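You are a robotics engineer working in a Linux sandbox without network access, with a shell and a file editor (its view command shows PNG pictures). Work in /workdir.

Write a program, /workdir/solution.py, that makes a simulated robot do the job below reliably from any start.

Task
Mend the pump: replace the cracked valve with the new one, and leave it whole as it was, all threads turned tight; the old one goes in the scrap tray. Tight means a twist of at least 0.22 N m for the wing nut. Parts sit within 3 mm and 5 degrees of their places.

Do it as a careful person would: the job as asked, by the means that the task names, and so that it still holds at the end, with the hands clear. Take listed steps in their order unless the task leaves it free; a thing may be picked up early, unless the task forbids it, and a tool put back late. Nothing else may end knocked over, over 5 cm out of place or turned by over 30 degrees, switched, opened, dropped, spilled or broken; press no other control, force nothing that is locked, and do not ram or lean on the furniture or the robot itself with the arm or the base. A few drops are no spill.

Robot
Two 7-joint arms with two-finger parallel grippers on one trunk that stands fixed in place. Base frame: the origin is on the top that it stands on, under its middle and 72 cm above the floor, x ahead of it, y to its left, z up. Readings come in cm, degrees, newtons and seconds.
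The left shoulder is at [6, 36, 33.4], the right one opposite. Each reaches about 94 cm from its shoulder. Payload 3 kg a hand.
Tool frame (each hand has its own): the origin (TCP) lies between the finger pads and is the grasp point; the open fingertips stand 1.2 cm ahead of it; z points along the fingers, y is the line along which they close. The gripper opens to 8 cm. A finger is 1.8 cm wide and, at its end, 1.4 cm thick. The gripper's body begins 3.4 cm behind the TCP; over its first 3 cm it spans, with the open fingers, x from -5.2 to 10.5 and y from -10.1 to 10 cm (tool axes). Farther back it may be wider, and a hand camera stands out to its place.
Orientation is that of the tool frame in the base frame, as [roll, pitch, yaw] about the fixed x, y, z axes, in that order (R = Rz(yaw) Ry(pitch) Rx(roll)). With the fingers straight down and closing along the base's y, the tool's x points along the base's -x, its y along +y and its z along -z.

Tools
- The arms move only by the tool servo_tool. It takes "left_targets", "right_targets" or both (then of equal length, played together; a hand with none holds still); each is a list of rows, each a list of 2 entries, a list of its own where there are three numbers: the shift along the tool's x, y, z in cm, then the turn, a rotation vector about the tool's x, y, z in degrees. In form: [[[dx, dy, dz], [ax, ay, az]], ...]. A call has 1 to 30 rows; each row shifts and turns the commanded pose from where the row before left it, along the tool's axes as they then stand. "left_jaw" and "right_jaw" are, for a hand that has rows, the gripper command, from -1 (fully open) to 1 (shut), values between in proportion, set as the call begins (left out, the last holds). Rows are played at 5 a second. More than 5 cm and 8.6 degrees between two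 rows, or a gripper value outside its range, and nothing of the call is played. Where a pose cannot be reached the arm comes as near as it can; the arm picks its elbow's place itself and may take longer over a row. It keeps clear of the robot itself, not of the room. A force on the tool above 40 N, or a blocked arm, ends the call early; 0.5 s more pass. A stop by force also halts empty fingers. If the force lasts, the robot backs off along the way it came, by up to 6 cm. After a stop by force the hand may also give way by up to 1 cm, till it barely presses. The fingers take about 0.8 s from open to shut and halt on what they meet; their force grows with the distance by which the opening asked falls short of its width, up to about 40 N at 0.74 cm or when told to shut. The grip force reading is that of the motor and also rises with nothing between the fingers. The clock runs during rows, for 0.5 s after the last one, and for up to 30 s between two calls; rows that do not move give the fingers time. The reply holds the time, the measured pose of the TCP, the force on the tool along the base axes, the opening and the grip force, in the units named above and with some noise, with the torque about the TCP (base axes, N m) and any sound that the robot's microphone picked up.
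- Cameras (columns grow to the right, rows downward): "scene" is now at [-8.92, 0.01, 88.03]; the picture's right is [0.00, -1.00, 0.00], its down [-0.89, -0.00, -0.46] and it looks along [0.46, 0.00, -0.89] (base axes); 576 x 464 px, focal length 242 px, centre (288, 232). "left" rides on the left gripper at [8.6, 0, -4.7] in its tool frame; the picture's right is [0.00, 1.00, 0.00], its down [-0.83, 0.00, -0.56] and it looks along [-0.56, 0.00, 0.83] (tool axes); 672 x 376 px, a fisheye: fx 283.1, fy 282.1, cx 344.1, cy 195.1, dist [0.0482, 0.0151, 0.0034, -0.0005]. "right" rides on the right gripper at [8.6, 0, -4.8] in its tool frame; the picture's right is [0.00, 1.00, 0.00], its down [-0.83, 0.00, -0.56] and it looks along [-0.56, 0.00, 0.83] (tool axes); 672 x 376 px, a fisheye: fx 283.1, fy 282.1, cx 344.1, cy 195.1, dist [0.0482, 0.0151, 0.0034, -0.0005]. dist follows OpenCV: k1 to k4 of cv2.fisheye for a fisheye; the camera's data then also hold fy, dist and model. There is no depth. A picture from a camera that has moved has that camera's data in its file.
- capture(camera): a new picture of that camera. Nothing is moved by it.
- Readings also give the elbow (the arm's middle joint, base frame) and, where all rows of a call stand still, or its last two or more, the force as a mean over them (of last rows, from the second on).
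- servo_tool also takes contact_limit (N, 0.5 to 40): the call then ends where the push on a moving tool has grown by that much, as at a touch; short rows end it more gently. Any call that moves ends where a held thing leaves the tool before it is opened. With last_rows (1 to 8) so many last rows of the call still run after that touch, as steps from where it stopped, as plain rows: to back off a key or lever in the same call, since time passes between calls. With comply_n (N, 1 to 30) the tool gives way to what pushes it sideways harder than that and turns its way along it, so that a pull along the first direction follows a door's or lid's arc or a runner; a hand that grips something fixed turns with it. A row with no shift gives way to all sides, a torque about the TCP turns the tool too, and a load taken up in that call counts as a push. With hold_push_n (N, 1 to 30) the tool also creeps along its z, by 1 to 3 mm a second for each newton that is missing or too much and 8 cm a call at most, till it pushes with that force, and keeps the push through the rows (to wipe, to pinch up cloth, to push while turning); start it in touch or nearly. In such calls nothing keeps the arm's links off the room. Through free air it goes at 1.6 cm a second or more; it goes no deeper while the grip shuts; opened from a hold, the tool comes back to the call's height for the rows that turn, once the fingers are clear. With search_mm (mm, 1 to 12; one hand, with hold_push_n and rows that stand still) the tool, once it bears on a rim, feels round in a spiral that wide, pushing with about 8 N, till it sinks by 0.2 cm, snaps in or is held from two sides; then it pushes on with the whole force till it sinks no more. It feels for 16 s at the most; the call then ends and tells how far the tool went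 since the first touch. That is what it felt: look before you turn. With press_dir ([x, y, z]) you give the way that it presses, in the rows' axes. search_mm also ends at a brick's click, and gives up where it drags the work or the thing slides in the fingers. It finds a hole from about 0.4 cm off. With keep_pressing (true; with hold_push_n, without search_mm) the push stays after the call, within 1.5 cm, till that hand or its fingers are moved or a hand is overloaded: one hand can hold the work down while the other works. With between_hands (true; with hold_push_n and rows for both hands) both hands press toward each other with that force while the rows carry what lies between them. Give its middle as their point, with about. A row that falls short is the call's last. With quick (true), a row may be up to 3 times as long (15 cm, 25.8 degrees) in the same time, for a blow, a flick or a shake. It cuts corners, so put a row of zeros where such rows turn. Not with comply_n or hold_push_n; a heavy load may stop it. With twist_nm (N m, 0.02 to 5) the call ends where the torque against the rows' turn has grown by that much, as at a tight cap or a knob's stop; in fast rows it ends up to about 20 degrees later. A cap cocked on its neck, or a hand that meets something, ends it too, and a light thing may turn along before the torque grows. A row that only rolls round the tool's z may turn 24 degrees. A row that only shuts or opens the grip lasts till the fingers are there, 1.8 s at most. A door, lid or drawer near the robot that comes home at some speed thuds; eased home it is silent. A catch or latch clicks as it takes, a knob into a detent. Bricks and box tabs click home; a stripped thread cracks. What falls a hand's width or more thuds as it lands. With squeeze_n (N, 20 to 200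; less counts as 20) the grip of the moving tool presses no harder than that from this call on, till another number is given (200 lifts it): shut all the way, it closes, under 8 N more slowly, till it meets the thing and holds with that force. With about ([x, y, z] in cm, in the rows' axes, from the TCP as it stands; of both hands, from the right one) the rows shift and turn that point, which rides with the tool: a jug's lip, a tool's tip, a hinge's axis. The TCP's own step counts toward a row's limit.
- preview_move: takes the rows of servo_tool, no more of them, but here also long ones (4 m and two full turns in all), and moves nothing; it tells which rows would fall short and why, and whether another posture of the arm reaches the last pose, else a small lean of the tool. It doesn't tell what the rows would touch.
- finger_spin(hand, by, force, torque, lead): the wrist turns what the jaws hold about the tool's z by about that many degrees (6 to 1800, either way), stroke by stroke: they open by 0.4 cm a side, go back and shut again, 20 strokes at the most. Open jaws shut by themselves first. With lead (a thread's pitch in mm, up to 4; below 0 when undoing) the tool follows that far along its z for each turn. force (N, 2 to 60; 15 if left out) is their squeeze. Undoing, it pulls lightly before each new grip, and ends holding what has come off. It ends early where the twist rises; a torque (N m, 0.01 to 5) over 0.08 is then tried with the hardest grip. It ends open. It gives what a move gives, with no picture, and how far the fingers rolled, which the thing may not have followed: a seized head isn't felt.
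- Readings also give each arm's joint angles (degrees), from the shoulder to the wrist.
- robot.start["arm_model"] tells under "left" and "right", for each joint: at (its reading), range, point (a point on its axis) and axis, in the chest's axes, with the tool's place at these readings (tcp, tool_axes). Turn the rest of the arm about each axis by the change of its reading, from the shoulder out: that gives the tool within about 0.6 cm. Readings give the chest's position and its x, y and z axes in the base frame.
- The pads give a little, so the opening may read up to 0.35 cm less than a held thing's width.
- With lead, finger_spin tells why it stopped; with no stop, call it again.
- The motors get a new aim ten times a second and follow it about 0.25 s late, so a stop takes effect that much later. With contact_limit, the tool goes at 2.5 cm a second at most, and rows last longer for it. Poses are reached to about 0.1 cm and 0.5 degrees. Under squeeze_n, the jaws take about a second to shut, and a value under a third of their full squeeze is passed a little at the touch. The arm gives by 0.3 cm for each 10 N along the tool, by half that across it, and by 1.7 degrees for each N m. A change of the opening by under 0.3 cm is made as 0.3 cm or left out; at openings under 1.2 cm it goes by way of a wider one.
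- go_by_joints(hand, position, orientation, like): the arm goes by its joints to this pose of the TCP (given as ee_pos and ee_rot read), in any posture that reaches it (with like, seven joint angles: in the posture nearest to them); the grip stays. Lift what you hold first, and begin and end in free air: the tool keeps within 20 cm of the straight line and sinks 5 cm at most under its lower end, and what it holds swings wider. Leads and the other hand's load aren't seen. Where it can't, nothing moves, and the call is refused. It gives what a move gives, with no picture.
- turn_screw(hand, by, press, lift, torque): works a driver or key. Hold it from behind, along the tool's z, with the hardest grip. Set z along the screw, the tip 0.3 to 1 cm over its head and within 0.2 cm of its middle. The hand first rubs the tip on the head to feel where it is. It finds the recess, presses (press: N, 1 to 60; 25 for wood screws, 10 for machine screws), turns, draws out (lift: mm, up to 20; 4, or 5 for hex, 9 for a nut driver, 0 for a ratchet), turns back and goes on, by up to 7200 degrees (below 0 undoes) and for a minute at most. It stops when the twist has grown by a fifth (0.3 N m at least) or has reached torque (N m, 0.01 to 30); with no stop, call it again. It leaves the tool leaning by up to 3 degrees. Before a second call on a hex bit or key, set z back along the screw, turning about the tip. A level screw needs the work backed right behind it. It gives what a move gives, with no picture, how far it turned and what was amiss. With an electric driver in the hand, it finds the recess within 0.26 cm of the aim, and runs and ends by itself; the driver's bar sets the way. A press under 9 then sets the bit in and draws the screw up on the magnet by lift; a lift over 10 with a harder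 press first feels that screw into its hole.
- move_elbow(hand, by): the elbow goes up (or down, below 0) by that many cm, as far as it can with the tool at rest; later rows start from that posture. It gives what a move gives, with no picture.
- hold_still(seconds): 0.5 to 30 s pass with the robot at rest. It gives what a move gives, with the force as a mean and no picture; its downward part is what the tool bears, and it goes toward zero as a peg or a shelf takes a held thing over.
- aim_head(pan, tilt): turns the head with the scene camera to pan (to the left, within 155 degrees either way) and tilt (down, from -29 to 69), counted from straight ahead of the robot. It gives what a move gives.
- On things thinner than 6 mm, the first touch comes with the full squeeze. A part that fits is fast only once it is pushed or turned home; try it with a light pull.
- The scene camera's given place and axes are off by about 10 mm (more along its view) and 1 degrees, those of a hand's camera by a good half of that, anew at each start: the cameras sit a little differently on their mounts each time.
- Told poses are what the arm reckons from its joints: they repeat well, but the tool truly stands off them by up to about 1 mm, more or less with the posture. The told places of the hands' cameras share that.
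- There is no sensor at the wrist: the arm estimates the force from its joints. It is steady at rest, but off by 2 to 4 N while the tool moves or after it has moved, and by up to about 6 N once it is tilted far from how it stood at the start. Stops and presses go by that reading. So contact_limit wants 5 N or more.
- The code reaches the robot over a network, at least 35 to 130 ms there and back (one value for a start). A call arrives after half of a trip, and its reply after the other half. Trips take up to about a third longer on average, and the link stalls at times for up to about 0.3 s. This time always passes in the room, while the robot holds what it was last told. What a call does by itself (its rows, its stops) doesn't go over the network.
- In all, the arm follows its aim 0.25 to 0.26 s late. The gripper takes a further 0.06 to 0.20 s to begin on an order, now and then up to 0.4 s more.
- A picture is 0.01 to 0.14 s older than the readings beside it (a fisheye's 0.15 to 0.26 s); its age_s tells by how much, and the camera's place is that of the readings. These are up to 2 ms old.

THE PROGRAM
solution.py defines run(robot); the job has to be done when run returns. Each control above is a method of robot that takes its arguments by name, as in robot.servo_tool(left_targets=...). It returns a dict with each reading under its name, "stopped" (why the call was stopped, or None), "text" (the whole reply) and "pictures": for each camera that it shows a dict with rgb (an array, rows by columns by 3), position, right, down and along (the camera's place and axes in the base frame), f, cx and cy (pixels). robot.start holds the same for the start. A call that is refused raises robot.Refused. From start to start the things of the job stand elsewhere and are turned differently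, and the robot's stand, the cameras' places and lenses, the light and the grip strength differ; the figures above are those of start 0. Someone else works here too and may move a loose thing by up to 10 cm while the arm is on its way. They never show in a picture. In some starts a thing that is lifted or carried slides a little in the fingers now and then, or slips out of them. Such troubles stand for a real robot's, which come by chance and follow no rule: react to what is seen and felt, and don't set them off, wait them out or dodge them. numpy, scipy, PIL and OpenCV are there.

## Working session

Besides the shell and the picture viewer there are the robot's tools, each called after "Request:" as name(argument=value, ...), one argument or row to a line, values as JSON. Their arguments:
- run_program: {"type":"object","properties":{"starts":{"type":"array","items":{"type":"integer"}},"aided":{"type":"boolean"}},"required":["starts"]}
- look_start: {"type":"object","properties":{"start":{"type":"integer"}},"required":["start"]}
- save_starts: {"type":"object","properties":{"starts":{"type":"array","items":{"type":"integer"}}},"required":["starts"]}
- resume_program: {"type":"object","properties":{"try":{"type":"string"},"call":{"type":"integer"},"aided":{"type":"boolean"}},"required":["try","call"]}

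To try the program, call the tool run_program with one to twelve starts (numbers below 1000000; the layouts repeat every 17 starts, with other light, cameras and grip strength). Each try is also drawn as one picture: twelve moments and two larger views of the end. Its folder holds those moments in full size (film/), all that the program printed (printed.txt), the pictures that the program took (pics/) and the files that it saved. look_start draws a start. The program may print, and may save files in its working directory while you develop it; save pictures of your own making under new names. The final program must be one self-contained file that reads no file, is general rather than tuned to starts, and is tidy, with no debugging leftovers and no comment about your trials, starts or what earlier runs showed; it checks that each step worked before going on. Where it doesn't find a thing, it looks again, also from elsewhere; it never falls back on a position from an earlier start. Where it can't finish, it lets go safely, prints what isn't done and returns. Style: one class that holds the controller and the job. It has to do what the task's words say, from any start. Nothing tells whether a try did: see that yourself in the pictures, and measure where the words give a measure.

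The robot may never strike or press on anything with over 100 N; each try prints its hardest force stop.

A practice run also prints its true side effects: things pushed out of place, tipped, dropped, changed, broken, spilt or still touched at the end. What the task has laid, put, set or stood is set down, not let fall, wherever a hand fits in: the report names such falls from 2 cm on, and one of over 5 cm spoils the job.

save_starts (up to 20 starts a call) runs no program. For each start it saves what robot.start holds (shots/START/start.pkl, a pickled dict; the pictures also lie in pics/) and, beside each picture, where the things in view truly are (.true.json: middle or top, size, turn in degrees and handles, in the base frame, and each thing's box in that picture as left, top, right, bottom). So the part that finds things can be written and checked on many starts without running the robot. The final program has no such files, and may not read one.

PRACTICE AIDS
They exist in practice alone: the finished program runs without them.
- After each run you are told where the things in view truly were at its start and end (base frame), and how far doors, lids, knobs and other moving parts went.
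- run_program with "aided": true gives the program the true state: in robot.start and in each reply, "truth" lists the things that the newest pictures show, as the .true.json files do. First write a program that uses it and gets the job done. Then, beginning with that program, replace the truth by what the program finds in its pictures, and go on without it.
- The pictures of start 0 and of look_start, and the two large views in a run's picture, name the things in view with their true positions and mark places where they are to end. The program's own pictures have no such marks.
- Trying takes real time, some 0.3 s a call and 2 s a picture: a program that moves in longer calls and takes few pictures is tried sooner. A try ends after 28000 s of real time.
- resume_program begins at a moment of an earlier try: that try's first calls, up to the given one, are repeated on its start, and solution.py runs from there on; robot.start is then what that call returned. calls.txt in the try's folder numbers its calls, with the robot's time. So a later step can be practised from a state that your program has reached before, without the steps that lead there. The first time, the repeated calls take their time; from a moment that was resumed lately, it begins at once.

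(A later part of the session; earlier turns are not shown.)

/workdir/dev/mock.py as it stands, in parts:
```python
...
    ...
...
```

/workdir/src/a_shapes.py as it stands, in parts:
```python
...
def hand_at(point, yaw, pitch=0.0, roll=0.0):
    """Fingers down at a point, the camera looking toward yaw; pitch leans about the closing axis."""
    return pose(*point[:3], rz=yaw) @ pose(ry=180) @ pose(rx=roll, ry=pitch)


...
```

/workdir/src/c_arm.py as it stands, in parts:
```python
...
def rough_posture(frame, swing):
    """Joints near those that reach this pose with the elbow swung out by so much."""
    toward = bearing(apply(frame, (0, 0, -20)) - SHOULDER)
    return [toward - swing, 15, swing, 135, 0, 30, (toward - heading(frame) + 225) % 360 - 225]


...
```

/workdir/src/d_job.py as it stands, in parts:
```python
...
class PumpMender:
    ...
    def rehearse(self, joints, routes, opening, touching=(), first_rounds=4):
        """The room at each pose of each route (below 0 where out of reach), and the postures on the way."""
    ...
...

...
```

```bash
        """Takes the hand to the first pose of the best route that is clear all along, and gives its index."""
        joints = np.array([rough_posture(route[0], 0) for route in routes])
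        rooms, postures = self.rehearse(joints, routes, opening, touching, 25)
        rooms = rooms.min(1)
        for index in np.argsort(np.array(costs) - rooms.clip(max=2.5) + 100 * (rooms < 0))[:12]:
            way = rooms[index] >= 0 and self.way_to(routes[index][0])
            if not way:
                continue
            self.travel(way, **({} if self.held else {'right_jaw': 1 - opening / 4}))
            if np.abs(self.joints - postures[index, 0]).max() > 8:
                self.call('move_elbow', hand='right', by=20)
            if (self.rehearse(self.joints[None], [routes[index]], opening, touching)[0].min() >= 0
                    and self.in_reach(routes[index])):
                return index
        raise RuntimeError('the arm has no clear way there')

    @staticmethod
    def descent(goal, height):
        return [up(goal, rest) for rest in np.linspace(height, 0, int(height / 4) + 2)]

    def rise(self, height):
        """Straight up out of a tight place."""
        self.move(up(self.tool, height), 2.0)

    # ------------------------------------------------------------------------------------- seeing

    def look(self, camera='right'):
        """A new picture, with what of the robot may be in it."""
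        if camera == 'right':
            self.call('hold_still', seconds=0.5)
        self.call('capture', camera=camera)
        lens = self.state['pictures'][camera]
        told = pose(*lens['position'])
        told[:3, :3] = Rotation.from_matrix(np.transpose([lens['right'], lens['down'], lens['along']])).as_matrix()
        last = 5 if camera == 'right' else 8
        robot = [*MAST, *(apply(self.tool @ pose(rz=side) @ pose(y=self.width / 2), part.corners)
                          for side in (0, 180) for part in MODELS['finger'])]
        for frames in (link_frames(self.joints), MIRROR @ link_frames(self.state['left_joint angles'])):
            robot += [centre + radius * BALL_CORNERS
                      for centre, radius, link in zip(ball_centres(frames), BALL_RADIUS, BALL_LINK) if 0 < link <= last]
        image = cv2.GaussianBlur(lens['rgb'].astype(np.float32), (0, 0), 0.6)
        view = self.screened(View(lens, told @ self.mounts[camera], image, None, robot, None))
        if camera not in self.table_tints:
            cells, seen = in_sight(view, lattice((20, 28, 0), 1) + (22, -10, 0))
            self.table_tints[camera] = np.median(tints(image[cells][seen]), 0)
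        return view._replace(colours=colour_chances(image, self.table_tints[camera], 25 if camera == 'right' else 7))

    def screened(self, view, without=(), before=None):
        """The view with the robot and the known things marked as hiding what is behind them:
        all but those named, and only what is nearer than the pose before, if that is given."""
        things = dict(self.places, **({self.held: self.tool @ inv(self.grip)} if self.held else {}))
        clouds = view.robot + [apply(frame, part.corners) for name, frame in things.items() if name not in without
                               for part in MODELS[name]]
        eye = view.camera[:3, 3]
        limit = np.inf if before is None else np.linalg.norm(before[:3, 3] - eye)
        near = [cloud for cloud in clouds if np.linalg.norm(cloud.mean(0) - eye) < limit]
        return view._replace(hidden=shadow_mask(view.lens, view.camera, near))

    def pump_model(self):
        return [part for name in self.fitted if name in TALL
                for part in placed(MODELS[name], PARTS[name].seat if name in PARTS else np.eye(4))]

    def place_pump(self, frame):
        """Notes where the pump is, and with it the parts that are in it."""
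        change = frame @ inv(self.places['foot']) if 'foot' in self.places else None
        for name in self.fitted:
            seat = PARTS[name].seat if name in PARTS else np.eye(4)
            self.places[name] = frame @ seat if change is None else change @ self.places[name]

    def sight_pump(self, view):
        """Corrects the pump's place for the posture that the arm has now."""
        foot = self.places['foot']
        frame, _, share = fit(self.pump_model(), foot, [self.screened(view, self.fitted, foot)],
                              (0.05, 0.05, 0.001, 0.01, 0.01, 0.1), reaches=(4, 3, 2, 2))
        if share > LEAST_SHARE:
            self.place_pump(frame)

    def sight_load(self, view):
        """Measures how the held part sits in the fingers."""
        guess, axis = self.tool @ inv(self.grip), self.tool[:3, 1]
        view = self.screened(view, [self.held, *self.places], guess)
        guesses = [self.tool @ pose(ry=angle) @ inv(self.grip) for angle in (-12, -6, 0, 6, 12)]
        for spans, step in (((0.3,) * 3, 0.15), ((1.5,) * 3, 0.3)):
            frame, score, share = locate(MODELS[self.held], guesses, spans, step, 6 * axis, view, IN_HAND)
            if score > LEAST_SCORE and share > LEAST_SHARE:
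                self.grip = inv(frame) @ self.tool
                return
        raise RuntimeError(f'cannot see how the {self.held} sits in the fingers')

    def sight_fitted(self, name, view):
        """The pose of a part in the pump, or None if it is not at its seat."""
        seat = self.places['foot'] @ PARTS[name].seat
        yaws, turn = (range(0, 180, 10), 10) if name in NUTS else ((0,), 0)
        frame, score, share = locate(MODELS[name], [seat @ pose(rz=yaw) for yaw in yaws], (0, 0, 0.9), 0.15, (0, 0, turn),
                                     self.screened(view, [name, *self.fitted], seat), (0.03, 0.03, 0.3, 0.3, 0.3, 3))
        return frame if score > LEAST_SCORE and share > LEAST_SHARE else None

    def sight(self, name, view, centre, span):
        """The pose of a thing on the table within a span of a point, or None."""
        yaws = {'barrel': range(0, 360, 12), 'leaflet': range(30, 151, 8)}.get(name, range(0, 180, 12))
        yaws, turn = ((0,), 0) if 'valve' in name else (yaws, 12)
        step = {'leaflet': 1.5, 'near nut': 0.3, 'far nut': 0.3}.get(name, 0.5)
        known = self.places.get(name, np.eye(4))
        guesses = [pose(*centre[:2], rz=yaw) for yaw in yaws]
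        view = self.screened(view, [name], guesses[0] if span < 5 else None)
        frame, score, share = locate(MODELS[name], guesses, (span, span, 0), step, (0, 0, turn), view, ON_TABLE)
        if score < LEAST_SCORE or share < LEAST_SHARE:
            return None
        half_turns = round((bearing(known[:3, 0]) - bearing(frame[:3, 0])) / 180) if name not in ('barrel', 'leaflet') else 0
        return frame @ pose(rz=bearing(known[:3, 0]) if 'valve' in name else 180 * half_turns)

    def outlooks(self):
        """Views of the whole table: from the head, then from the hand at one place after another."""
        yield self.look('scene')
        for x, y, yaw in ((30, -12, 170), (28, 2, 120), (30, -12, 0), (30, -25, 260), (32, 10, 50)):
            self.reach([[hand_at((x, y, z), yaw + turn)] for z in (32, 38) for turn in (0, -20, 20)], range(6), self.width)
            yield self.look()
            yield self.look('scene')

    def find(self, name):
        """Looks for a thing all over the table, and notes where it is."""
        for view in self.outlooks():
            frame = self.sight(name, view, (35, 35) if name == 'leaflet' else (25, -8), 40)
            if frame is not None:
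                self.places[name] = frame
                return
        raise RuntimeError(f'cannot find the {name}')

    # ---------------------------------------------------------------------------------- surveying

    def find_pump(self):
        """Finds the pump roughly with the head's camera; gives that view."""
        pan, tilt = self.state['head pan, tilt']
        for aim in (None, (0, 65), (30, 60), (-30, 60)):
            if aim:
                self.call('aim_head', pan=aim[0], tilt=aim[1])
            view = self.look('scene')
            view = view._replace(hidden=shadow_mask(view.lens, view.camera, view.robot[len(MAST):]))
            frame, score, _ = locate(self.pump_model(), [pose(20, 0, rz=yaw) for yaw in range(0, 360, 10)],
                                     (26, 36, 0), 1.0, (0, 0, 10), view, ON_TABLE)
            if score > 0.3:
                self.place_pump(frame)
                return view
        raise RuntimeError('cannot find the pump')

    def calibrate(self):
        """Looks at the pump from several sides, and so learns its exact place and how the hand's camera sits."""
        model, views, sights = self.pump_model(), [], []
        for yaw in (70, 160, 115, 90, 180):
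            above = self.places['foot'][:3, 3]
            self.reach([[hand_at(above + (0, 0, 34), yaw + turn) @ pose(x=back)]
                        for back in (4, 8, 12) for turn in (0, -15, 15)], 0.5 * np.arange(9), 8.0)
            view = self.screened(self.look(), self.fitted, self.places['foot'])
            guesses = [self.places['foot'] @ pose(rz=turn) for turn in (-8, -4, 0, 4, 8)]
            frame, score, share = locate(model, guesses, (6, 6, 2.4), 0.6, (0, 0, 4), view, (1, 1, 1, 1, 1, 2))
            if score > 0.3 and share > 0.6:
                views.append(view)
                sights.append(frame)
                self.place_pump(pose(*frame[:2, 3], rz=bearing(frame[:3, 0])))
            if len(views) == 3:
                break
        else:
            raise RuntimeError('cannot see the pump well enough')

        def misfit(guess):
            corners, pump = block((-6, 6), (-3, 3), (2, 20)), pose(*guess[:2], rz=guess[2])
            return np.concatenate([guess[3:], *(6 * (apply(view.camera @ pose(*guess[3:]) @ inv(view.camera) @ frame, corners)
                                                    - apply(pump, corners)).ravel() for view, frame in zip(views, sights))])

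        best = least_squares(misfit, np.r_[twist(self.places['foot'])[[0, 1, 5]], np.zeros(6)], loss='soft_l1').x
        views = [view._replace(camera=view.camera @ pose(*best[3:])) for view in views]
        frame, change, share = fit(model, pose(*best[:2], rz=best[2]), views, (1, 1, 0.001, 0.01, 0.01, 2), (0.5,) * 6)
        if share < 0.6:
            raise RuntimeError('the views of the pump do not agree')
        self.mounts['right'] = self.mounts['right'] @ pose(*best[3:]) @ pose(*change)
        self.place_pump(frame)

    def survey(self):
        view = self.find_pump()
        rough = self.places['foot']
        self.park_left_arm()
        self.calibrate()
        exact = self.places['foot']
        seen, true = (unit(apply(inv(view.camera) @ frame, (0, 0, 12))) for frame in (rough, exact))
        turn = pose(0, 0, 0, *np.degrees(np.cross(seen, true)))
        self.mounts['scene'] = self.mounts['scene'] @ turn
        view = view._replace(camera=view.camera @ turn)
        for name in ('leaflet', 'new valve', 'tray'):
            frame = self.sight(name, view, (35, 35) if name == 'leaflet' else (25, -8), 40)
            if frame is None:
                self.find(name)
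            else:
                self.places[name] = frame
        spots = lattice((25, 40, 0), 1) + (35, -15, 0)
        cells, seen = in_sight(self.screened(view), spots)
        bare = seen & (cv2.blur(view.colours['table'], (5, 5))[cells] > 0.2)
        self.bare = spots[cKDTree(spots[~bare]).query(spots)[0] > 6]

    # ----------------------------------------------------------------------------------- handling

    @staticmethod
    def grips(name, pitches=None, rolls=(0,)):
        """The poses of the tool in a part's frame from which it can be taken, and what each one's lean costs."""
        part = PARTS[name]
        ways = [(yaw, pitch, roll) for yaw in part.yaws for pitch in pitches or part.pitches for roll in rolls]
        return [hand_at((0, 0, part.height), *way) for way in ways], [0.06 * np.hypot(*way[1:]) for way in ways]

    def take(self, name, goal):
        """Comes down on a part, shuts the fingers on it and makes sure that they hold it."""
        part = PARTS[name]
        self.settle(up(goal, self.tool[2, 3] - goal[2, 3]))
        self.move(up(goal, min(3.0, self.tool[2, 3] - goal[2, 3])), 2.0)
        self.move(goal, 1.0, contact_limit=12)
        self.play([self.tool], right_jaw=1)
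        if abs(self.width - part.width) > 0.5:
            self.set_jaws(part.opening)
            raise RuntimeError(f'the fingers missed the {name}')
        self.held, self.grip = name, inv(self.places.pop(name)) @ self.tool

    def let_go(self, rise):
        """Opens the fingers and draws the hand back up."""
        name, self.held = self.held, None
        self.places[name] = self.tool @ inv(self.grip)
        self.set_jaws(PARTS[name].opening)
        self.rise(rise)

    def pick(self, name, grips, costs):
        """Takes a part off the table, wherever it is by now; gives the index of the grip."""
        part, height = PARTS[name], 6.0
        for _ in range(TRIES):
            place = self.places[name]
            index = self.reach([self.descent(place @ grip, height) for grip in grips], costs, part.opening, [name])
            view = self.look()
            seen = self.sight(name, view, place[:3, 3], 1.5)
            if seen is None:
                seen = self.sight(name, view, place[:3, 3], 13)
            if seen is None:
                self.find(name)
                continue
            self.places[name] = seen
            distance, angle = apart(place, seen)
            if distance < 1.0 and angle < 10:
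                self.take(name, seen @ grips[index])
                self.rise(3.0)
                return index
        raise RuntimeError(f'the {name} is never where it was seen')

    def set_down(self, targets, costs, touching=()):
        """Sets the held part down at the best of these poses."""
        name, height = self.held, 4.0
        target = targets[self.reach([self.descent(target @ self.grip, height) for target in targets], costs, self.width, touching)]
        self.sight_load(self.look())
        self.move(up(target @ self.grip, 0.8), 1.5)
        self.play(straight(self.tool, target @ self.grip, 0.25), contact_limit=6)
        self.let_go(6.0)

    def put_aside(self):
        """Stands the held part on bare table, away from the rest."""
        name, spots = self.held, self.bare
        costs = 0.1 * np.linalg.norm(spots[:, :2] - PARTS[name].aside, axis=1)
        for other, place in self.places.items():
            wanted = 22 if name in TALL or other in TALL else 12 if other == 'tray' else 8
            costs = costs + (wanted - np.linalg.norm(spots[:, :2] - place[:2, 3], axis=1)).clip(0)
        yaw = bearing((self.tool @ inv(self.grip))[:3, 0])
        ways = [(index, turn) for index in np.argsort(costs)[:200:10] for turn in (0, -30, 30, -60)]
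        self.set_down([pose(*spots[index], rz=yaw + turn) for index, turn in ways],
                      [costs[index] + 0.01 * abs(turn) for index, turn in ways])
        seen = self.sight(name, self.look(), self.places[name][:3, 3], 1.5)
        if seen is None:
            raise RuntimeError(f'the {name} does not stand where it was put')
        self.places[name] = seen

    def scrap(self):
        """Lays the held valve in the tray, leaning the hand where the arm is cramped."""
        for _ in range(TRIES):
            tray = self.places['tray']
            leans = [inv(self.grip @ pose(*-inv(self.grip)[:3, 3])) for _ in (0,)]
            ways = [(x, y, yaw, pitch) for x, y in ((0, 0), (2, 1), (2, -1), (-2, 1), (-2, -1))
                    for yaw in range(0, 360, 15) for pitch in (0, 15, 30, 40, -15, -30)]
            offset = pose(*self.grip[:2, 3], self.grip[2, 3])
            targets = [hand_at(apply(tray, (x, y, 0.45 + 2.5 * np.sin(np.radians(abs(pitch))))), yaw, pitch) @ inv(pose(0, 0, 0, *twist(self.grip)[3:]))
                       for x, y, yaw, pitch in ways]
            costs = [0.06 * abs(pitch) + 0.2 * np.hypot(x, y) for x, y, _, pitch in ways]
            index = self.reach([self.descent(target @ self.grip, 8.0) for target in targets], costs, PARTS[self.held].opening)
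            view = self.look()
            seen = self.sight('tray', view, tray[:3, 3], 2.5)
            if seen is None:
                seen = self.sight('tray', view, tray[:3, 3], 13)
            if seen is None:
                self.find('tray')
                continue
            self.places['tray'] = seen
            distance, angle = apart(tray, seen)
            if distance < 0.7 and angle < 10:
                self.set_down([targets[index]], [0])
                return
        raise RuntimeError('the tray is never where it was seen')

    def pull_out(self, name):
        """Takes a part by its grip and draws it straight up out of the pump."""
        part, place = PARTS[name], self.places[name]
        grips, costs = self.grips(name)
        index = self.reach([self.descent(place @ grip, part.clear) for grip in grips], costs, part.opening, self.fitted)
        view = self.look()
        self.sight_pump(view)
        self.pump_grips[name] = grips[index]
        self.take(name, self.places[name] @ grips[index])
        self.fitted.remove(name)
        top = up(self.tool, part.clear)
        if self.play(straight(self.tool, up(self.tool, part.entry + 0.3), 0.4), contact_limit=8 if name in NUTS else 25):
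            self.fitted.append(name)
            self.let_go(4.0)
            raise RuntimeError(f'the {name} does not come out')
        self.move(top, 2.0)

    def insert(self):
        """Lowers the held part into its seat in the pump."""
        name = self.held
        part = PARTS[name]
        yaws = part.yaws if 'valve' in name else (0,)
        seats = [part.seat @ pose(rz=yaw) for yaw in yaws]
        if name in NUTS:
            seats = [part.seat @ pose(rz=self.nut_yaws[name] + turn) for turn in (0, -15, 15)]
        seat = seats[self.reach([self.descent(self.places['foot'] @ seat @ self.grip, part.clear) for seat in seats],
                                np.zeros(len(seats)), part.opening, self.fitted)]

        def goal(height=0.0):
            return up(self.places['foot'] @ seat @ self.grip, height)

        view = self.look()
        self.sight_load(view)
        self.sight_pump(view)
        for attempt in range(TRIES):
            self.settle(goal(self.tool[2, 3] - goal()[2, 3]))
            self.move(goal(part.entry + 1.0), 2.0)
            view = self.look()
            self.sight_load(view)
            self.sight_pump(view)
            self.settle(goal(part.entry + 0.5))
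            self.play(straight(self.tool, goal(-0.1), 0.3 if part.entry < 5 else 0.5), contact_limit=8)
            if self.tool[2, 3] - goal()[2, 3] < 0.2:
                break
            self.move(up(self.tool, goal(part.entry + 1.0)[2, 3] - self.tool[2, 3]), 1.0)
        else:
            raise RuntimeError(f'the {name} does not go into its place')
        self.let_go(part.clear if 'valve' in name else 5.0)
        view = self.look()
        self.sight_pump(view)
        seen = self.sight_fitted(name, view)
        if seen is None or abs(seen[2, 3] - part.seat[2, 3]) > 0.25:
            raise RuntimeError(f'the {name} does not sit in its place')
        self.places[name] = seen
        self.fitted.append(name)

    # --------------------------------------------------------------------------------------- nuts

    def go_to_nut(self, name):
        """Brings the shut fingers over a nut. Gives the hand's pose that would put their tips on its axis,
        level with the wings, and the nut's pose."""
        axis = (self.places['foot'] @ PARTS[name].seat)[:3, 3]
        rods = bearing(self.places['foot'][:3, 0])
        ways = [(yaw, pitch) for yaw in range(0, 360, 5) for pitch in (0, -10, -20)]
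        hands = [hand_at((*axis[:2], 21.0), rods + yaw, pitch)
                 @ pose(z=(0.7 - 0.9 * abs(np.sin(np.radians(pitch)))) / np.cos(np.radians(pitch)) - 1.2) for yaw, pitch in ways]
        routes = [[up(hand, 4), *self.orbit(hand, np.arange(0.125, 1, 0.25))] for hand in hands]
        costs = [0.08 * abs(pitch) + (wrap(yaw, 90) / 20) ** 2 for yaw, pitch in ways]
        hand = hands[self.reach(routes, costs, 3.2, self.fitted)]
        view = self.look()
        self.sight_pump(view)
        nut = self.sight_fitted(name, view)
        if nut is None:
            raise RuntimeError(f'cannot see the {name}')
        self.places[name] = nut
        self.set_jaws(0)
        return pose(*(self.places['foot'] @ PARTS[name].seat)[:2, 3] - axis[:2]) @ hand, nut

    @staticmethod
    def orbit(hand, turns):
        """The hand's poses as the shut fingertips circle a nut's hub; turn 0 lies toward the hand's yaw."""
        angles = np.linspace(0, 2 * np.pi, 361)
        rim = np.c_[np.cos(angles), np.sin(angles)]
        path = np.sign(rim.round(6)) * (0.9, 1.4) + 1.25 * rim
        run = np.r_[0, np.cumsum(np.linalg.norm(np.diff(path, axis=0), axis=1))]
        points = np.transpose([np.interp(np.mod(turns, 1), run / run[-1], side) for side in (*path.T, 0 * run)])
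        return [pose(*shift) @ hand for shift in apply(pose(rz=heading(hand)), points)]

    def dip(self, hand, nut):
        """Lowers the fingertips between the wings; gives that point of their orbit."""
        start = wrap(bearing(nut[:3, 0]) + 90 - heading(hand), 180) / 360
        spot = self.orbit(hand, [start])[0]
        self.settle(up(spot, self.tool[2, 3] - spot[2, 3]))
        self.move(spot, 1.0, contact_limit=10)
        return start

    def crank(self, hand, start, end, rows_per_turn, **options):
        turns = np.linspace(start, end, int(abs(end - start) * rows_per_turn) + 2)[1:]
        return self.play(self.orbit(hand, turns), **options)

    def unscrew(self, name):
        for _ in range(TRIES):
            hand, nut = self.go_to_nut(name)
            if nut[2, 3] > PARTS[name].seat[2, 3] - 0.15 and name in self.loosened:
                return
            start = self.dip(hand, nut)
            end = round(start + (PARTS[name].seat[2, 3] - nut[2, 3]) / 0.125 + 0.9)
            if self.crank(hand, start, start + 0.35, 40) or self.crank(hand, start + 0.35, end - 0.12, 15):
                self.rise(4.0)
                continue
            self.loosened.add(name)
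            self.rise(4.0)
        raise RuntimeError(f'the {name} does not come loose')

    def tighten(self, name):
        hand, nut = self.go_to_nut(name)
        start = self.dip(hand, nut)
        self.call('hold_still', seconds=0.5)
        free = np.r_[self.state['right_contact_force'], self.state['right_ft_torque']]
        if not self.crank(hand, start, start - 8, 20, contact_limit=10):
            raise RuntimeError(f'the {name} turns without getting tight')
        turns = np.linspace(0, 1, 400)
        at = turns[np.argmin([np.linalg.norm((spot - self.tool)[:2, 3]) for spot in self.orbit(hand, turns)])]
        for _ in range(12):
            push = np.r_[self.state['right_contact_force'], self.state['right_ft_torque']] - free
            torque = push[5] + np.cross((self.tool - nut)[:3, 3], push[:3])[2] / 100
            self.note('push', push, torque, twist(self.tool))
            if np.linalg.norm(push[:2]) > 28:
                break
            before, after = self.orbit(hand, [at, at - 0.012])
            at -= 0.012
            self.play([after @ inv(before) @ self.tool] * 3)
        self.play(straight(self.tool, pose(*unit(push[:3] * (1, 1, 0)) * 1.3) @ self.tool, 0.5))
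        self.rise(4.0)
        self.set_jaws(3.2)
        hand, nut = self.go_to_nut(name)
        if abs(nut[2, 3] - TIGHT_Z) > 0.15:
            raise RuntimeError(f'the {name} is not down on the yoke')

    # -------------------------------------------------------------------------------------- steps

    def remove(self, name):
        if name in self.fitted:
            if name in NUTS:
                self.unscrew(name)
                self.nut_yaws[name] = bearing((inv(self.places['foot']) @ self.places[name])[:3, 0])
            self.pull_out(name)
        elif not self.held:
            self.pick(name, *self.grips(name))
        if name == 'old valve':
            self.scrap()
        else:
            self.put_aside()

    def install(self, name):
        if name not in self.fitted:
            if not self.held and name == 'new valve':
                self.pick(name, *self.grips(name))
            elif not self.held:
                self.pick(name, [self.pump_grips[name]], [0])
            self.insert()
        if name in NUTS:
            self.tighten(name)

    def note(self, *what):
        pass

    def run(self):
        self.loosened, self.nut_yaws = set(), {}
        self.survey()
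        for name in ('plunger', *NUTS, 'barrel', 'old valve'):
            self.remove(name)
        for name in ('new valve', 'barrel', *NUTS, 'plunger'):
            self.install(name)
        self.rise(8.0)


def run(robot):
    PumpMender(robot).run()
E
python - <<'E'
s=open('/workdir/src/c_arm.py').read()
s+='''

MAST_SURFACE = cKDTree(np.concatenate([skin(corners, 1.0) for corners in MAST]))
'''
open('/workdir/src/c_arm.py','w').write(s)
E
cat > dev/mock.py <<'E'
"""kinematic mock: checks planning only"""
import sys,json,pickle,time,traceback
exec(''.join(open(f'/workdir/src/{n}.py').read() for n in ('a_shapes','b_vision','c_arm','d_job')))
np.set_printoptions(precision=1,suppress=True,linewidth=200)
def things(i):
    d={}
    for t in json.load(open(f'/workdir/shots/{i}/pics/000_scene.true.json'))['things']: d.setdefault(t['name'],t)
    return d
class Robot:
    class Refused(Exception): pass
    def __init__(s,i):
        s.start=pickle.load(open(f'/workdir/shots/{i}/start.pkl','rb')); s.q=np.array(s.start['right_joint angles']); s.ql=s.start['left_joint angles']; s.w=8; s.t=0; s.lim=np.array(s.start['arm_model']['right']['range']); s.next_w=0
    def out(s,stopped=None):
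        T=link_frames(s.q)[8]
        return {'right_ee_pos':T[:3,3],'right_ee_rot':Rotation.from_matrix(T[:3,:3]).as_euler('xyz',degrees=True),'right_joint angles':s.q,'left_joint angles':s.ql,'right_grip_width':s.w,'stopped':stopped,'text':'','right_contact_force':[0,0,0],'right_ft_torque':[0,0,0]}
    def servo_tool(s,right_targets,right_jaw=None,**k):
        T=link_frames(s.q)[8]; assert len(right_targets)<=30
        for a,b in right_targets:
            assert np.linalg.norm(a)<=5 and np.linalg.norm(b)<=8.6,(a,b)
            T=T@pose(*a,*b); s.q=follow(s.q[None],T[None],s.lim,4)[0][0]; s.t+=.2
        s.t+=.6
        if right_jaw is not None: s.w=max(4*(1-right_jaw),s.next_w if right_jaw==1 else 0)
        return s.out()
    def preview_move(s,**k): return {'text':'ok'}
    def hold_still(s,**k): s.t+=.5; return s.out()
    def move_elbow(s,hand,by):
        T=link_frames(s.q)[8]; q0=s.q
        s.q=level(s.q,s.lim); s.t+=2; return s.out()
    def go_by_joints(s,hand,position,orientation,like):
        if hand=='left': s.ql=like
        else: s.q=np.array(like)
        s.t+=3; return s.out()
def level(q,lim):
    T=link_frames(q)[8]
    for k in range(40):
        c=np.array([q+d*np.array([-1,0,1,0,0,0,0]) for d in(-3,0,3)]); c,ok=follow(c,np.array([T]*3),lim,5)
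        j=np.argmax(np.where(ok,link_frames(c)[:,4,2,3],-9)); q=c[j]
        if j==1: break
    return q
class M(PumpMender):
    def __init__(s,i):
        super().__init__(Robot(i)); s.d=things(i); s.i=i; s.log=[]
    def look(s,camera='right'): return None
    def survey(s):
        d=s.d; s.place_pump(pose(*d['pump plunger']['centre'][:2],0,rz=90)); s.park_left_arm()
        for yaw in (70,160,115):
            above=s.places['foot'][:3,3]
            s.reach([[hand_at(above+(0,0,34),yaw+turn)@pose(x=back)] for back in(4,8,12) for turn in(0,-15,15)],0.5*np.arange(9),8.0)
        s.places['leaflet']=pose(*d['leaflet']['centre'][:2],0,rz=d['leaflet']['yaw']+180); s.places['new valve']=pose(*d['new valve']['centre'][:2]); s.places['tray']=pose(*d['scrap']['top'][:2],0,rz=d['scrap']['yaw'])
        s.bare=lattice((10,27,0),1)+(34,-17,0)
    def sight_pump(s,v): pass
    def sight_load(s,v): pass
    def sight_fitted(s,name,v): return s.places[name]
    def sight(s,name,*a): return s.places[name]
    def take(s,name,goal):
        s.robot.next_w=PARTS[name].width; super().take(name,goal); s.robot.next_w=0
    def tighten(s,name): s.go_to_nut(name)
    def reach(s,routes,costs,opening,touching=(),**k):
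        t=time.time(); import inspect; who=inspect.stack()[1].function
        i=super().reach(routes,costs,opening,touching,**k); g=routes[i][-1]
        r=s.rehearse(s.joints[None],[routes[i]],opening,touching)[0].min()
        s.log.append(f'   {who:10s} {str(s.held):9s} {g[:3,3]} yaw {heading(g)%360:.0f} lean {twist(inv(hand_at((0,0,0),heading(g)))@g)[3:5]} room {r:.1f} q {s.joints.round()} t {s.robot.t:.0f} cpu {time.time()-t:.1f}')
        s.worst=min(getattr(s,'worst',9),r); return i
if __name__=='__main__':
    verbose='-v' in sys.argv
    for i in [int(a) for a in sys.argv[1:] if a!='-v']:
        m=M(i)
        try: m.run(); print(i,'ok',round(m.robot.t),'worst',round(m.worst,1))
        except RuntimeError as e: print(i,'FAIL',e,[f.name for f in traceback.extract_tb(e.__traceback__)][2:]); m.log=m.log if verbose else m.log[-2:]; print('\n'.join(m.log)); continue
        if verbose: print('\n'.join(m.log))
E
python dev/mock.py 1 -v
```

```text
1 ok 301 worst 0.9
   survey     None      [10.6 11.2 34. ] yaw 70 lean [-0.  0.] room 4.0 q [ 83. -13.   1. 132.   0.  61.  14.] t 8 cpu 0.2
   survey     None      [15.8 13.6 34. ] yaw 160 lean [0. 0.] room 4.0 q [ 79.  -7.   0. 126.   0.  61. -81.] t 14 cpu 0.2
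   survey     None      [13.7 11.4 34. ] yaw 115 lean [-0.  0.] room 4.0 q [ 76. -12.   4. 131.   1.  61. -35.] t 16 cpu 0.2
   pull_out   None      [12.  15.  25.1] yaw 90 lean [0. 0.] room 1.6 q [ 75.  -8.   8. 121.   1.  67.  -8.] t 18 cpu 0.2
   set_down   plunger   [ 38.  -42.   15.2] yaw 90 lean [-0. -0.] room 4.0 q [ -11.  -25.    0.  168.    0.   37. -101.] t 37 cpu 0.3
   go_to_nut  None      [14.1  6.7 21.5] yaw 5 lean [ 0. -0.] room 2.0 q [ 83. -11.  -1. 143.  -0.  48.  77.] t 52 cpu 0.7
   go_to_nut  None      [14.1  6.7 21.5] yaw 5 lean [ 0. -0.] room 2.0 q [ 83. -11.  -1. 143.  -0.  48.  77.] t 64 cpu 0.5
   pull_out   None      [12.   8.6 21.1] yaw 105 lean [0. 0.] room 2.2 q [ 81. -10.   1. 143.   0.  47. -23.] t 70 cpu 0.4
   set_down   near nut  [34.  -0.   1.5] yaw 105 lean [-0. -0.] room 4.0 q [ 52.  19.   0. 145.  -0.  17. -53.] t 81 cpu 0.3
   go_to_nut  None      [13.9 23.4 21.6] yaw 95 lean [  0. -10.] room 1.1 q [ 82.   6.   2. 126.   3.  38. -13.] t 91 cpu 0.6
   go_to_nut  None      [13.9 23.4 21.6] yaw 95 lean [  0. -10.] room 1.1 q [ 82.   6.   2. 126.   3.  38. -13.] t 101 cpu 0.6
   pull_out   None      [12.  21.4 21.1] yaw 105 lean [0. 0.] room 2.2 q [ 82.  10.   2. 118.  -0.  52. -21.] t 104 cpu 0.2
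   set_down   far nut   [41.  -4.   1.5] yaw 105 lean [ 0. -0.] room 3.4 q [ 43.  21.  -1. 141.   1.  18. -63.] t 115 cpu 0.3
   pull_out   None      [12.  15.  18.3] yaw 132 lean [-0.  0.] room 0.9 q [ 83.  -7.   1. 123.   0.  64. -49.] t 125 cpu 0.2
   set_down   barrel    [ 44.  -21.   12.9] yaw 132 lean [ 0. -0.] room 4.0 q [  21.   -6.    0.  154.    0.   32. -110.] t 139 cpu 0.4
   pull_out   None      [12.  15.   7.3] yaw 132 lean [-0.  0.] room 0.9 q [ 84.   1.  -1. 132.   0.  48. -49.] t 150 cpu 0.4
   scrap      old valve [  4.  -19.5   3.9] yaw 90 lean [-0. 40.] room 1.6 q [ 93. -12.   1. 171.   3.  62.   2.] t 165 cpu 0.5
   set_down   old valve [  4.  -19.5   3.9] yaw 90 lean [-0. 40.] room 1.6 q [ 93.  -2.   1. 170.   4.  52.   1.] t 166 cpu 0.2
   pick       None      [17.4 -2.5  2.4] yaw 144 lean [0. 0.] room 3.2 q [ 70.   3.   1. 164.  -0.  13. -73.] t 177 cpu 0.7
   insert     new valve [12.  15.   7.3] yaw 132 lean [0. 0.] room 0.9 q [ 84.   1.  -1. 132.   0.  48. -49.] t 186 cpu 0.4
   pick       None      [ 44.  -21.   12.9] yaw 132 lean [ 0. -0.] room 0.9 q [  20.  -10.    1.  154.    0.   36. -111.] t 200 cpu 0.3
   insert     barrel    [12.  15.  18.3] yaw 132 lean [ 0. -0.] room 2.3 q [ 82.  -7.   1. 123.   0.  64. -49.] t 210 cpu 0.4
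   pick       None      [34.  -0.   1.5] yaw 105 lean [-0. -0.] room 2.2 q [ 53.  15.  -1. 145.   1.  19. -53.] t 223 cpu 0.3
   insert     near nut  [12.   8.6 21.1] yaw 105 lean [-0. -0.] room 3.3 q [ 82. -10.   0. 143.   0.  47. -23.] t 233 cpu 0.2
   go_to_nut  None      [14.1  6.7 21.5] yaw 5 lean [ 0. -0.] room 2.0 q [ 81. -11.   1. 143.   0.  48.  77.] t 244 cpu 0.7
   pick       None      [41.  -4.   1.5] yaw 105 lean [0. 0.] room 2.2 q [ 42.  17.   0. 142.  -0.  21. -63.] t 252 cpu 0.3
   insert     far nut   [12.  21.4 21.1] yaw 105 lean [ 0. -0.] room 2.2 q [ 84.  10.  -0. 118.   0.  52. -21.] t 262 cpu 0.3
   go_to_nut  None      [13.9 23.4 21.6] yaw 95 lean [  0. -10.] room 1.1 q [ 84.   6.  -1. 126.   3.  38. -14.] t 269 cpu 0.6
   pick       None      [ 38.  -42.   15.3] yaw 90 lean [-0. -0.] room 1.6 q [ -11.  -29.    1.  167.    1.   42. -101.] t 278 cpu 0.3
   insert     plunger   [12.  15.  25.2] yaw 90 lean [ 0. -0.] room 4.0 q [ 83.  -8.   1. 121.   0.  67.  -7.] t 291 cpu 0.4
```

```bash
cd /workdir; (python dev/mock.py 0 2 3 4 5 6 7 8 > /tmp/m1.txt &  python dev/mock.py 9 10 11 12 13 14 15 16 > /tmp/m2.txt; wait); cat /tmp/m1.txt /tmp/m2.txt
```

```text
0 FAIL the arm has no clear way there ['install', 'pick', 'reach', 'reach']
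   scrap      old valve [ 22.5 -22.4   3.7] yaw 210 lean [ -0. -30.] room 1.9 q [  37.  -12.   -0.  169.    4.   53. -176.] t 162 cpu 0.6
   set_down   old valve [ 22.5 -22.4   3.7] yaw 210 lean [ -0. -30.] room 1.9 q [  37.   -3.   -0.  169.    5.   44. -177.] t 163 cpu 0.2
2 ok 301 worst 0.9
3 ok 305 worst 0.9
4 ok 313 worst 0.4
5 ok 294 worst 0.9
6 ok 299 worst 0.9
7 ok 296 worst 0.9
8 FAIL the arm has no clear way there ['install', 'pick', 'reach', 'reach']
   scrap      old valve [  4.  -19.5   3.9] yaw 90 lean [ 0. 40.] room 1.6 q [ 95. -12.  -1. 171.   3.  62.   2.] t 167 cpu 0.5
   set_down   old valve [  4.  -19.5   3.9] yaw 90 lean [ 0. 40.] room 1.6 q [ 96.  -2.  -1. 170.   4.  52.   1.] t 168 cpu 0.2
9 ok 297 worst 0.9
10 ok 305 worst 0.9
11 ok 287 worst 0.9
12 ok 286 worst 0.0
13 FAIL the arm has no clear way there ['install', 'pick', 'reach', 'reach']
   scrap      old valve [  9.  -14.8   3.7] yaw 90 lean [ 0. 30.] room 2.0 q [ 84. -12.  -1. 169.  -4.  53.  -3.] t 155 cpu 0.7
   set_down   old valve [  9.  -14.8   3.7] yaw 90 lean [ 0. 30.] room 2.0 q [ 84.  -3.  -1. 169.  -5.  44.  -2.] t 156 cpu 0.2
14 FAIL the arm has no clear way there ['install', 'pick', 'reach', 'reach']
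   scrap      old valve [17.1 -4.4  2.8] yaw 135 lean [ 0. -0.] room 1.6 q [ 72.  -5.  -1. 168.  -0.  18. -64.] t 165 cpu 1.0
   set_down   old valve [17.1 -4.4  2.8] yaw 135 lean [ 0. -0.] room 1.6 q [ 72.   5.  -1. 167.   1.   9. -65.] t 167 cpu 0.2
15 ok 286 worst 0.9
16 ok 302 worst 0.9
```

```bash
cd /workdir; cat > /tmp/t.py <<'E'
import sys; sys.argv=['x']; exec(open('/workdir/dev/mock.py').read().split("if __name__")[0])
for i in (0,8,13,14):
    m=M(i); m.survey()
    for n in ('plunger','near nut','far nut','barrel','old valve'): m.places.pop(n)
    V=m.places['new valve']; print(i,V[:2,3])
    ways=[(y,p,r) for y in range(0,360,10) for p in(-40,-30,-20,-10,0,10,20,30,40) for r in (-10,0,10)]
    for sw in (-60,-40,-20,0,20,40,60):
        routes=[m.descent(V@hand_at((0,0,2.35),*w),30 if sw else 6)[::1] for w in ways]
        routes=[[r[0],*r[1:-1:2],r[-1]] for r in routes]
        rooms,post=m.rehearse(np.array([rough_posture(r[0],sw) for r in routes]),routes,3.8,['new valve'],25); rooms=rooms.min(1)
        out=[]
        for f in (lambda w:w[1]==0 and w[2]==0, lambda w:w[2]==0 and abs(w[1])<=20,lambda w:w[2]==0, lambda w:True):
            k=np.argmax(np.where([f(w) for w in ways],rooms,-99)); out.append(f'{ways[k]} {rooms[k]:.1f} q3 {post[k,-1,2]:.0f}')
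        print('  ',sw,' | '.join(out))
E
python /tmp/t.py
```

```text
0 [ 11.8 -11.1]
   -60 (0, 0, 0) -9.0 q3 -124 | (140, 20, 0) 0.8 q3 -48 | (140, 20, 0) 0.8 q3 -48 | (110, 20, 10) 1.3 q3 -49
   -40 (0, 0, 0) -9.0 q3 -10 | (100, 20, 0) 1.9 q3 -44 | (100, 20, 0) 1.9 q3 -44 | (100, 20, 0) 1.9 q3 -44
   -20 (0, 0, 0) -9.0 q3 -21 | (90, 20, 0) 2.5 q3 -26 | (90, 20, 0) 2.5 q3 -26 | (0, 20, 10) 2.6 q3 -27
   0 (0, 0, 0) -9.0 q3 0 | (90, 20, 0) 2.5 q3 -3 | (90, 20, 0) 2.5 q3 -3 | (0, 20, 10) 2.6 q3 10
   20 (0, 0, 0) -9.0 q3 21 | (90, 20, 0) 2.5 q3 25 | (90, 20, 0) 2.5 q3 25 | (0, 20, 10) 2.6 q3 32
   40 (0, 0, 0) -9.0 q3 10 | (20, 20, 0) 1.1 q3 46 | (0, 30, 0) 2.5 q3 54 | (340, 20, 10) 2.9 q3 51
   60 (0, 0, 0) -9.0 q3 138 | (100, 20, 0) 1.7 q3 132 | (100, 20, 0) 1.7 q3 132 | (150, 10, -10) 2.3 q3 138
8 [ 17.4 -10.6]
   -60 (0, 0, 0) -9.0 q3 -149 | (0, -20, 0) -9.0 q3 -49 | (140, 30, 0) 2.3 q3 -52 | (10, 30, -10) 2.4 q3 -125
   -40 (0, 0, 0) -9.0 q3 11 | (90, 10, 0) 3.2 q3 -31 | (90, 10, 0) 3.2 q3 -31 | (90, 10, 0) 3.2 q3 -31
   -20 (0, 0, 0) -9.0 q3 14 | (90, 10, 0) 3.2 q3 -20 | (90, 10, 0) 3.2 q3 -20 | (90, 10, 0) 3.2 q3 -20
   0 (0, 0, 0) -9.0 q3 0 | (260, -10, 0) 3.1 q3 -3 | (260, -10, 0) 3.1 q3 -3 | (260, -10, 0) 3.1 q3 -3
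   20 (0, 0, 0) -9.0 q3 -14 | (40, 10, 0) 3.2 q3 21 | (40, 10, 0) 3.2 q3 21 | (40, 10, 0) 3.2 q3 21
   40 (0, 0, 0) -9.0 q3 -11 | (220, -10, 0) 3.2 q3 31 | (220, -10, 0) 3.2 q3 31 | (220, -10, 0) 3.2 q3 31
   60 (0, 0, 0) -9.0 q3 156 | (100, 10, 0) 3.2 q3 144 | (100, 10, 0) 3.2 q3 144 | (100, 10, 0) 3.2 q3 144
13 [9.6 2. ]
   -60 (0, 0, 0) -9.0 q3 -118 | (220, 20, 0) -2.4 q3 -62 | (160, 30, 0) -2.3 q3 -45 | (310, 30, 10) -1.4 q3 -56
   -40 (0, 0, 0) -9.0 q3 -19 | (60, 20, 0) -0.8 q3 -41 | (340, 40, 0) -0.5 q3 -52 | (330, 40, 10) 0.7 q3 -47
   -20 (340, 0, 0) -4.0 q3 -10 | (340, 20, 0) -0.3 q3 -23 | (320, 40, 0) 0.1 q3 -28 | (330, 40, 10) 0.7 q3 -12
   0 (210, 0, 0) -1.2 q3 0 | (340, 20, 0) -0.3 q3 24 | (320, 40, 0) 0.1 q3 29 | (330, 40, 10) 0.7 q3 23
   20 (40, 0, 0) -1.4 q3 10 | (340, 20, 0) -0.3 q3 36 | (320, 40, 0) 0.1 q3 33 | (330, 40, 10) 0.7 q3 35
   40 (0, 0, 0) -9.0 q3 18 | (340, 20, 0) -0.3 q3 45 | (320, 40, 0) 0.1 q3 53 | (330, 40, 10) 0.7 q3 51
   60 (0, 0, 0) -9.0 q3 146 | (230, -20, 0) -1.3 q3 134 | (320, 40, 0) 0.1 q3 62 | (340, 30, 10) 0.4 q3 49
14 [ 0.3 22.4]
   -60 (70, 0, 0) -5.0 q3 -35 | (30, -20, 0) -4.7 q3 -35 | (160, -40, 0) -3.4 q3 -36 | (330, 40, 10) -3.1 q3 -35
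   -40 (40, 0, 0) -5.0 q3 -26 | (140, -20, 0) -2.3 q3 -17 | (320, 40, 0) -1.8 q3 -23 | (320, 40, 0) -1.8 q3 -23
   -20 (130, 0, 0) -2.9 q3 -13 | (130, -20, 0) -1.5 q3 3 | (120, -30, 0) -1.4 q3 1 | (320, 30, -10) -0.7 q3 -2
   0 (60, 0, 0) -2.5 q3 0 | (120, -20, 0) -0.1 q3 16 | (120, -20, 0) -0.1 q3 16 | (120, -20, 0) -0.1 q3 16
   20 (130, 0, 0) -2.9 q3 13 | (130, -20, 0) -1.5 q3 22 | (120, -30, 0) -1.4 q3 38 | (320, 30, -10) -0.7 q3 45
   40 (130, 0, 0) -2.9 q3 26 | (130, -20, 0) -1.5 q3 24 | (120, -30, 0) -1.4 q3 29 | (320, 30, -10) -0.7 q3 34
   60 (130, 0, 0) -2.9 q3 35 | (130, -20, 0) -1.5 q3 26 | (130, -20, 0) -1.5 q3 26 | (130, -10, 10) -1.5 q3 27
```

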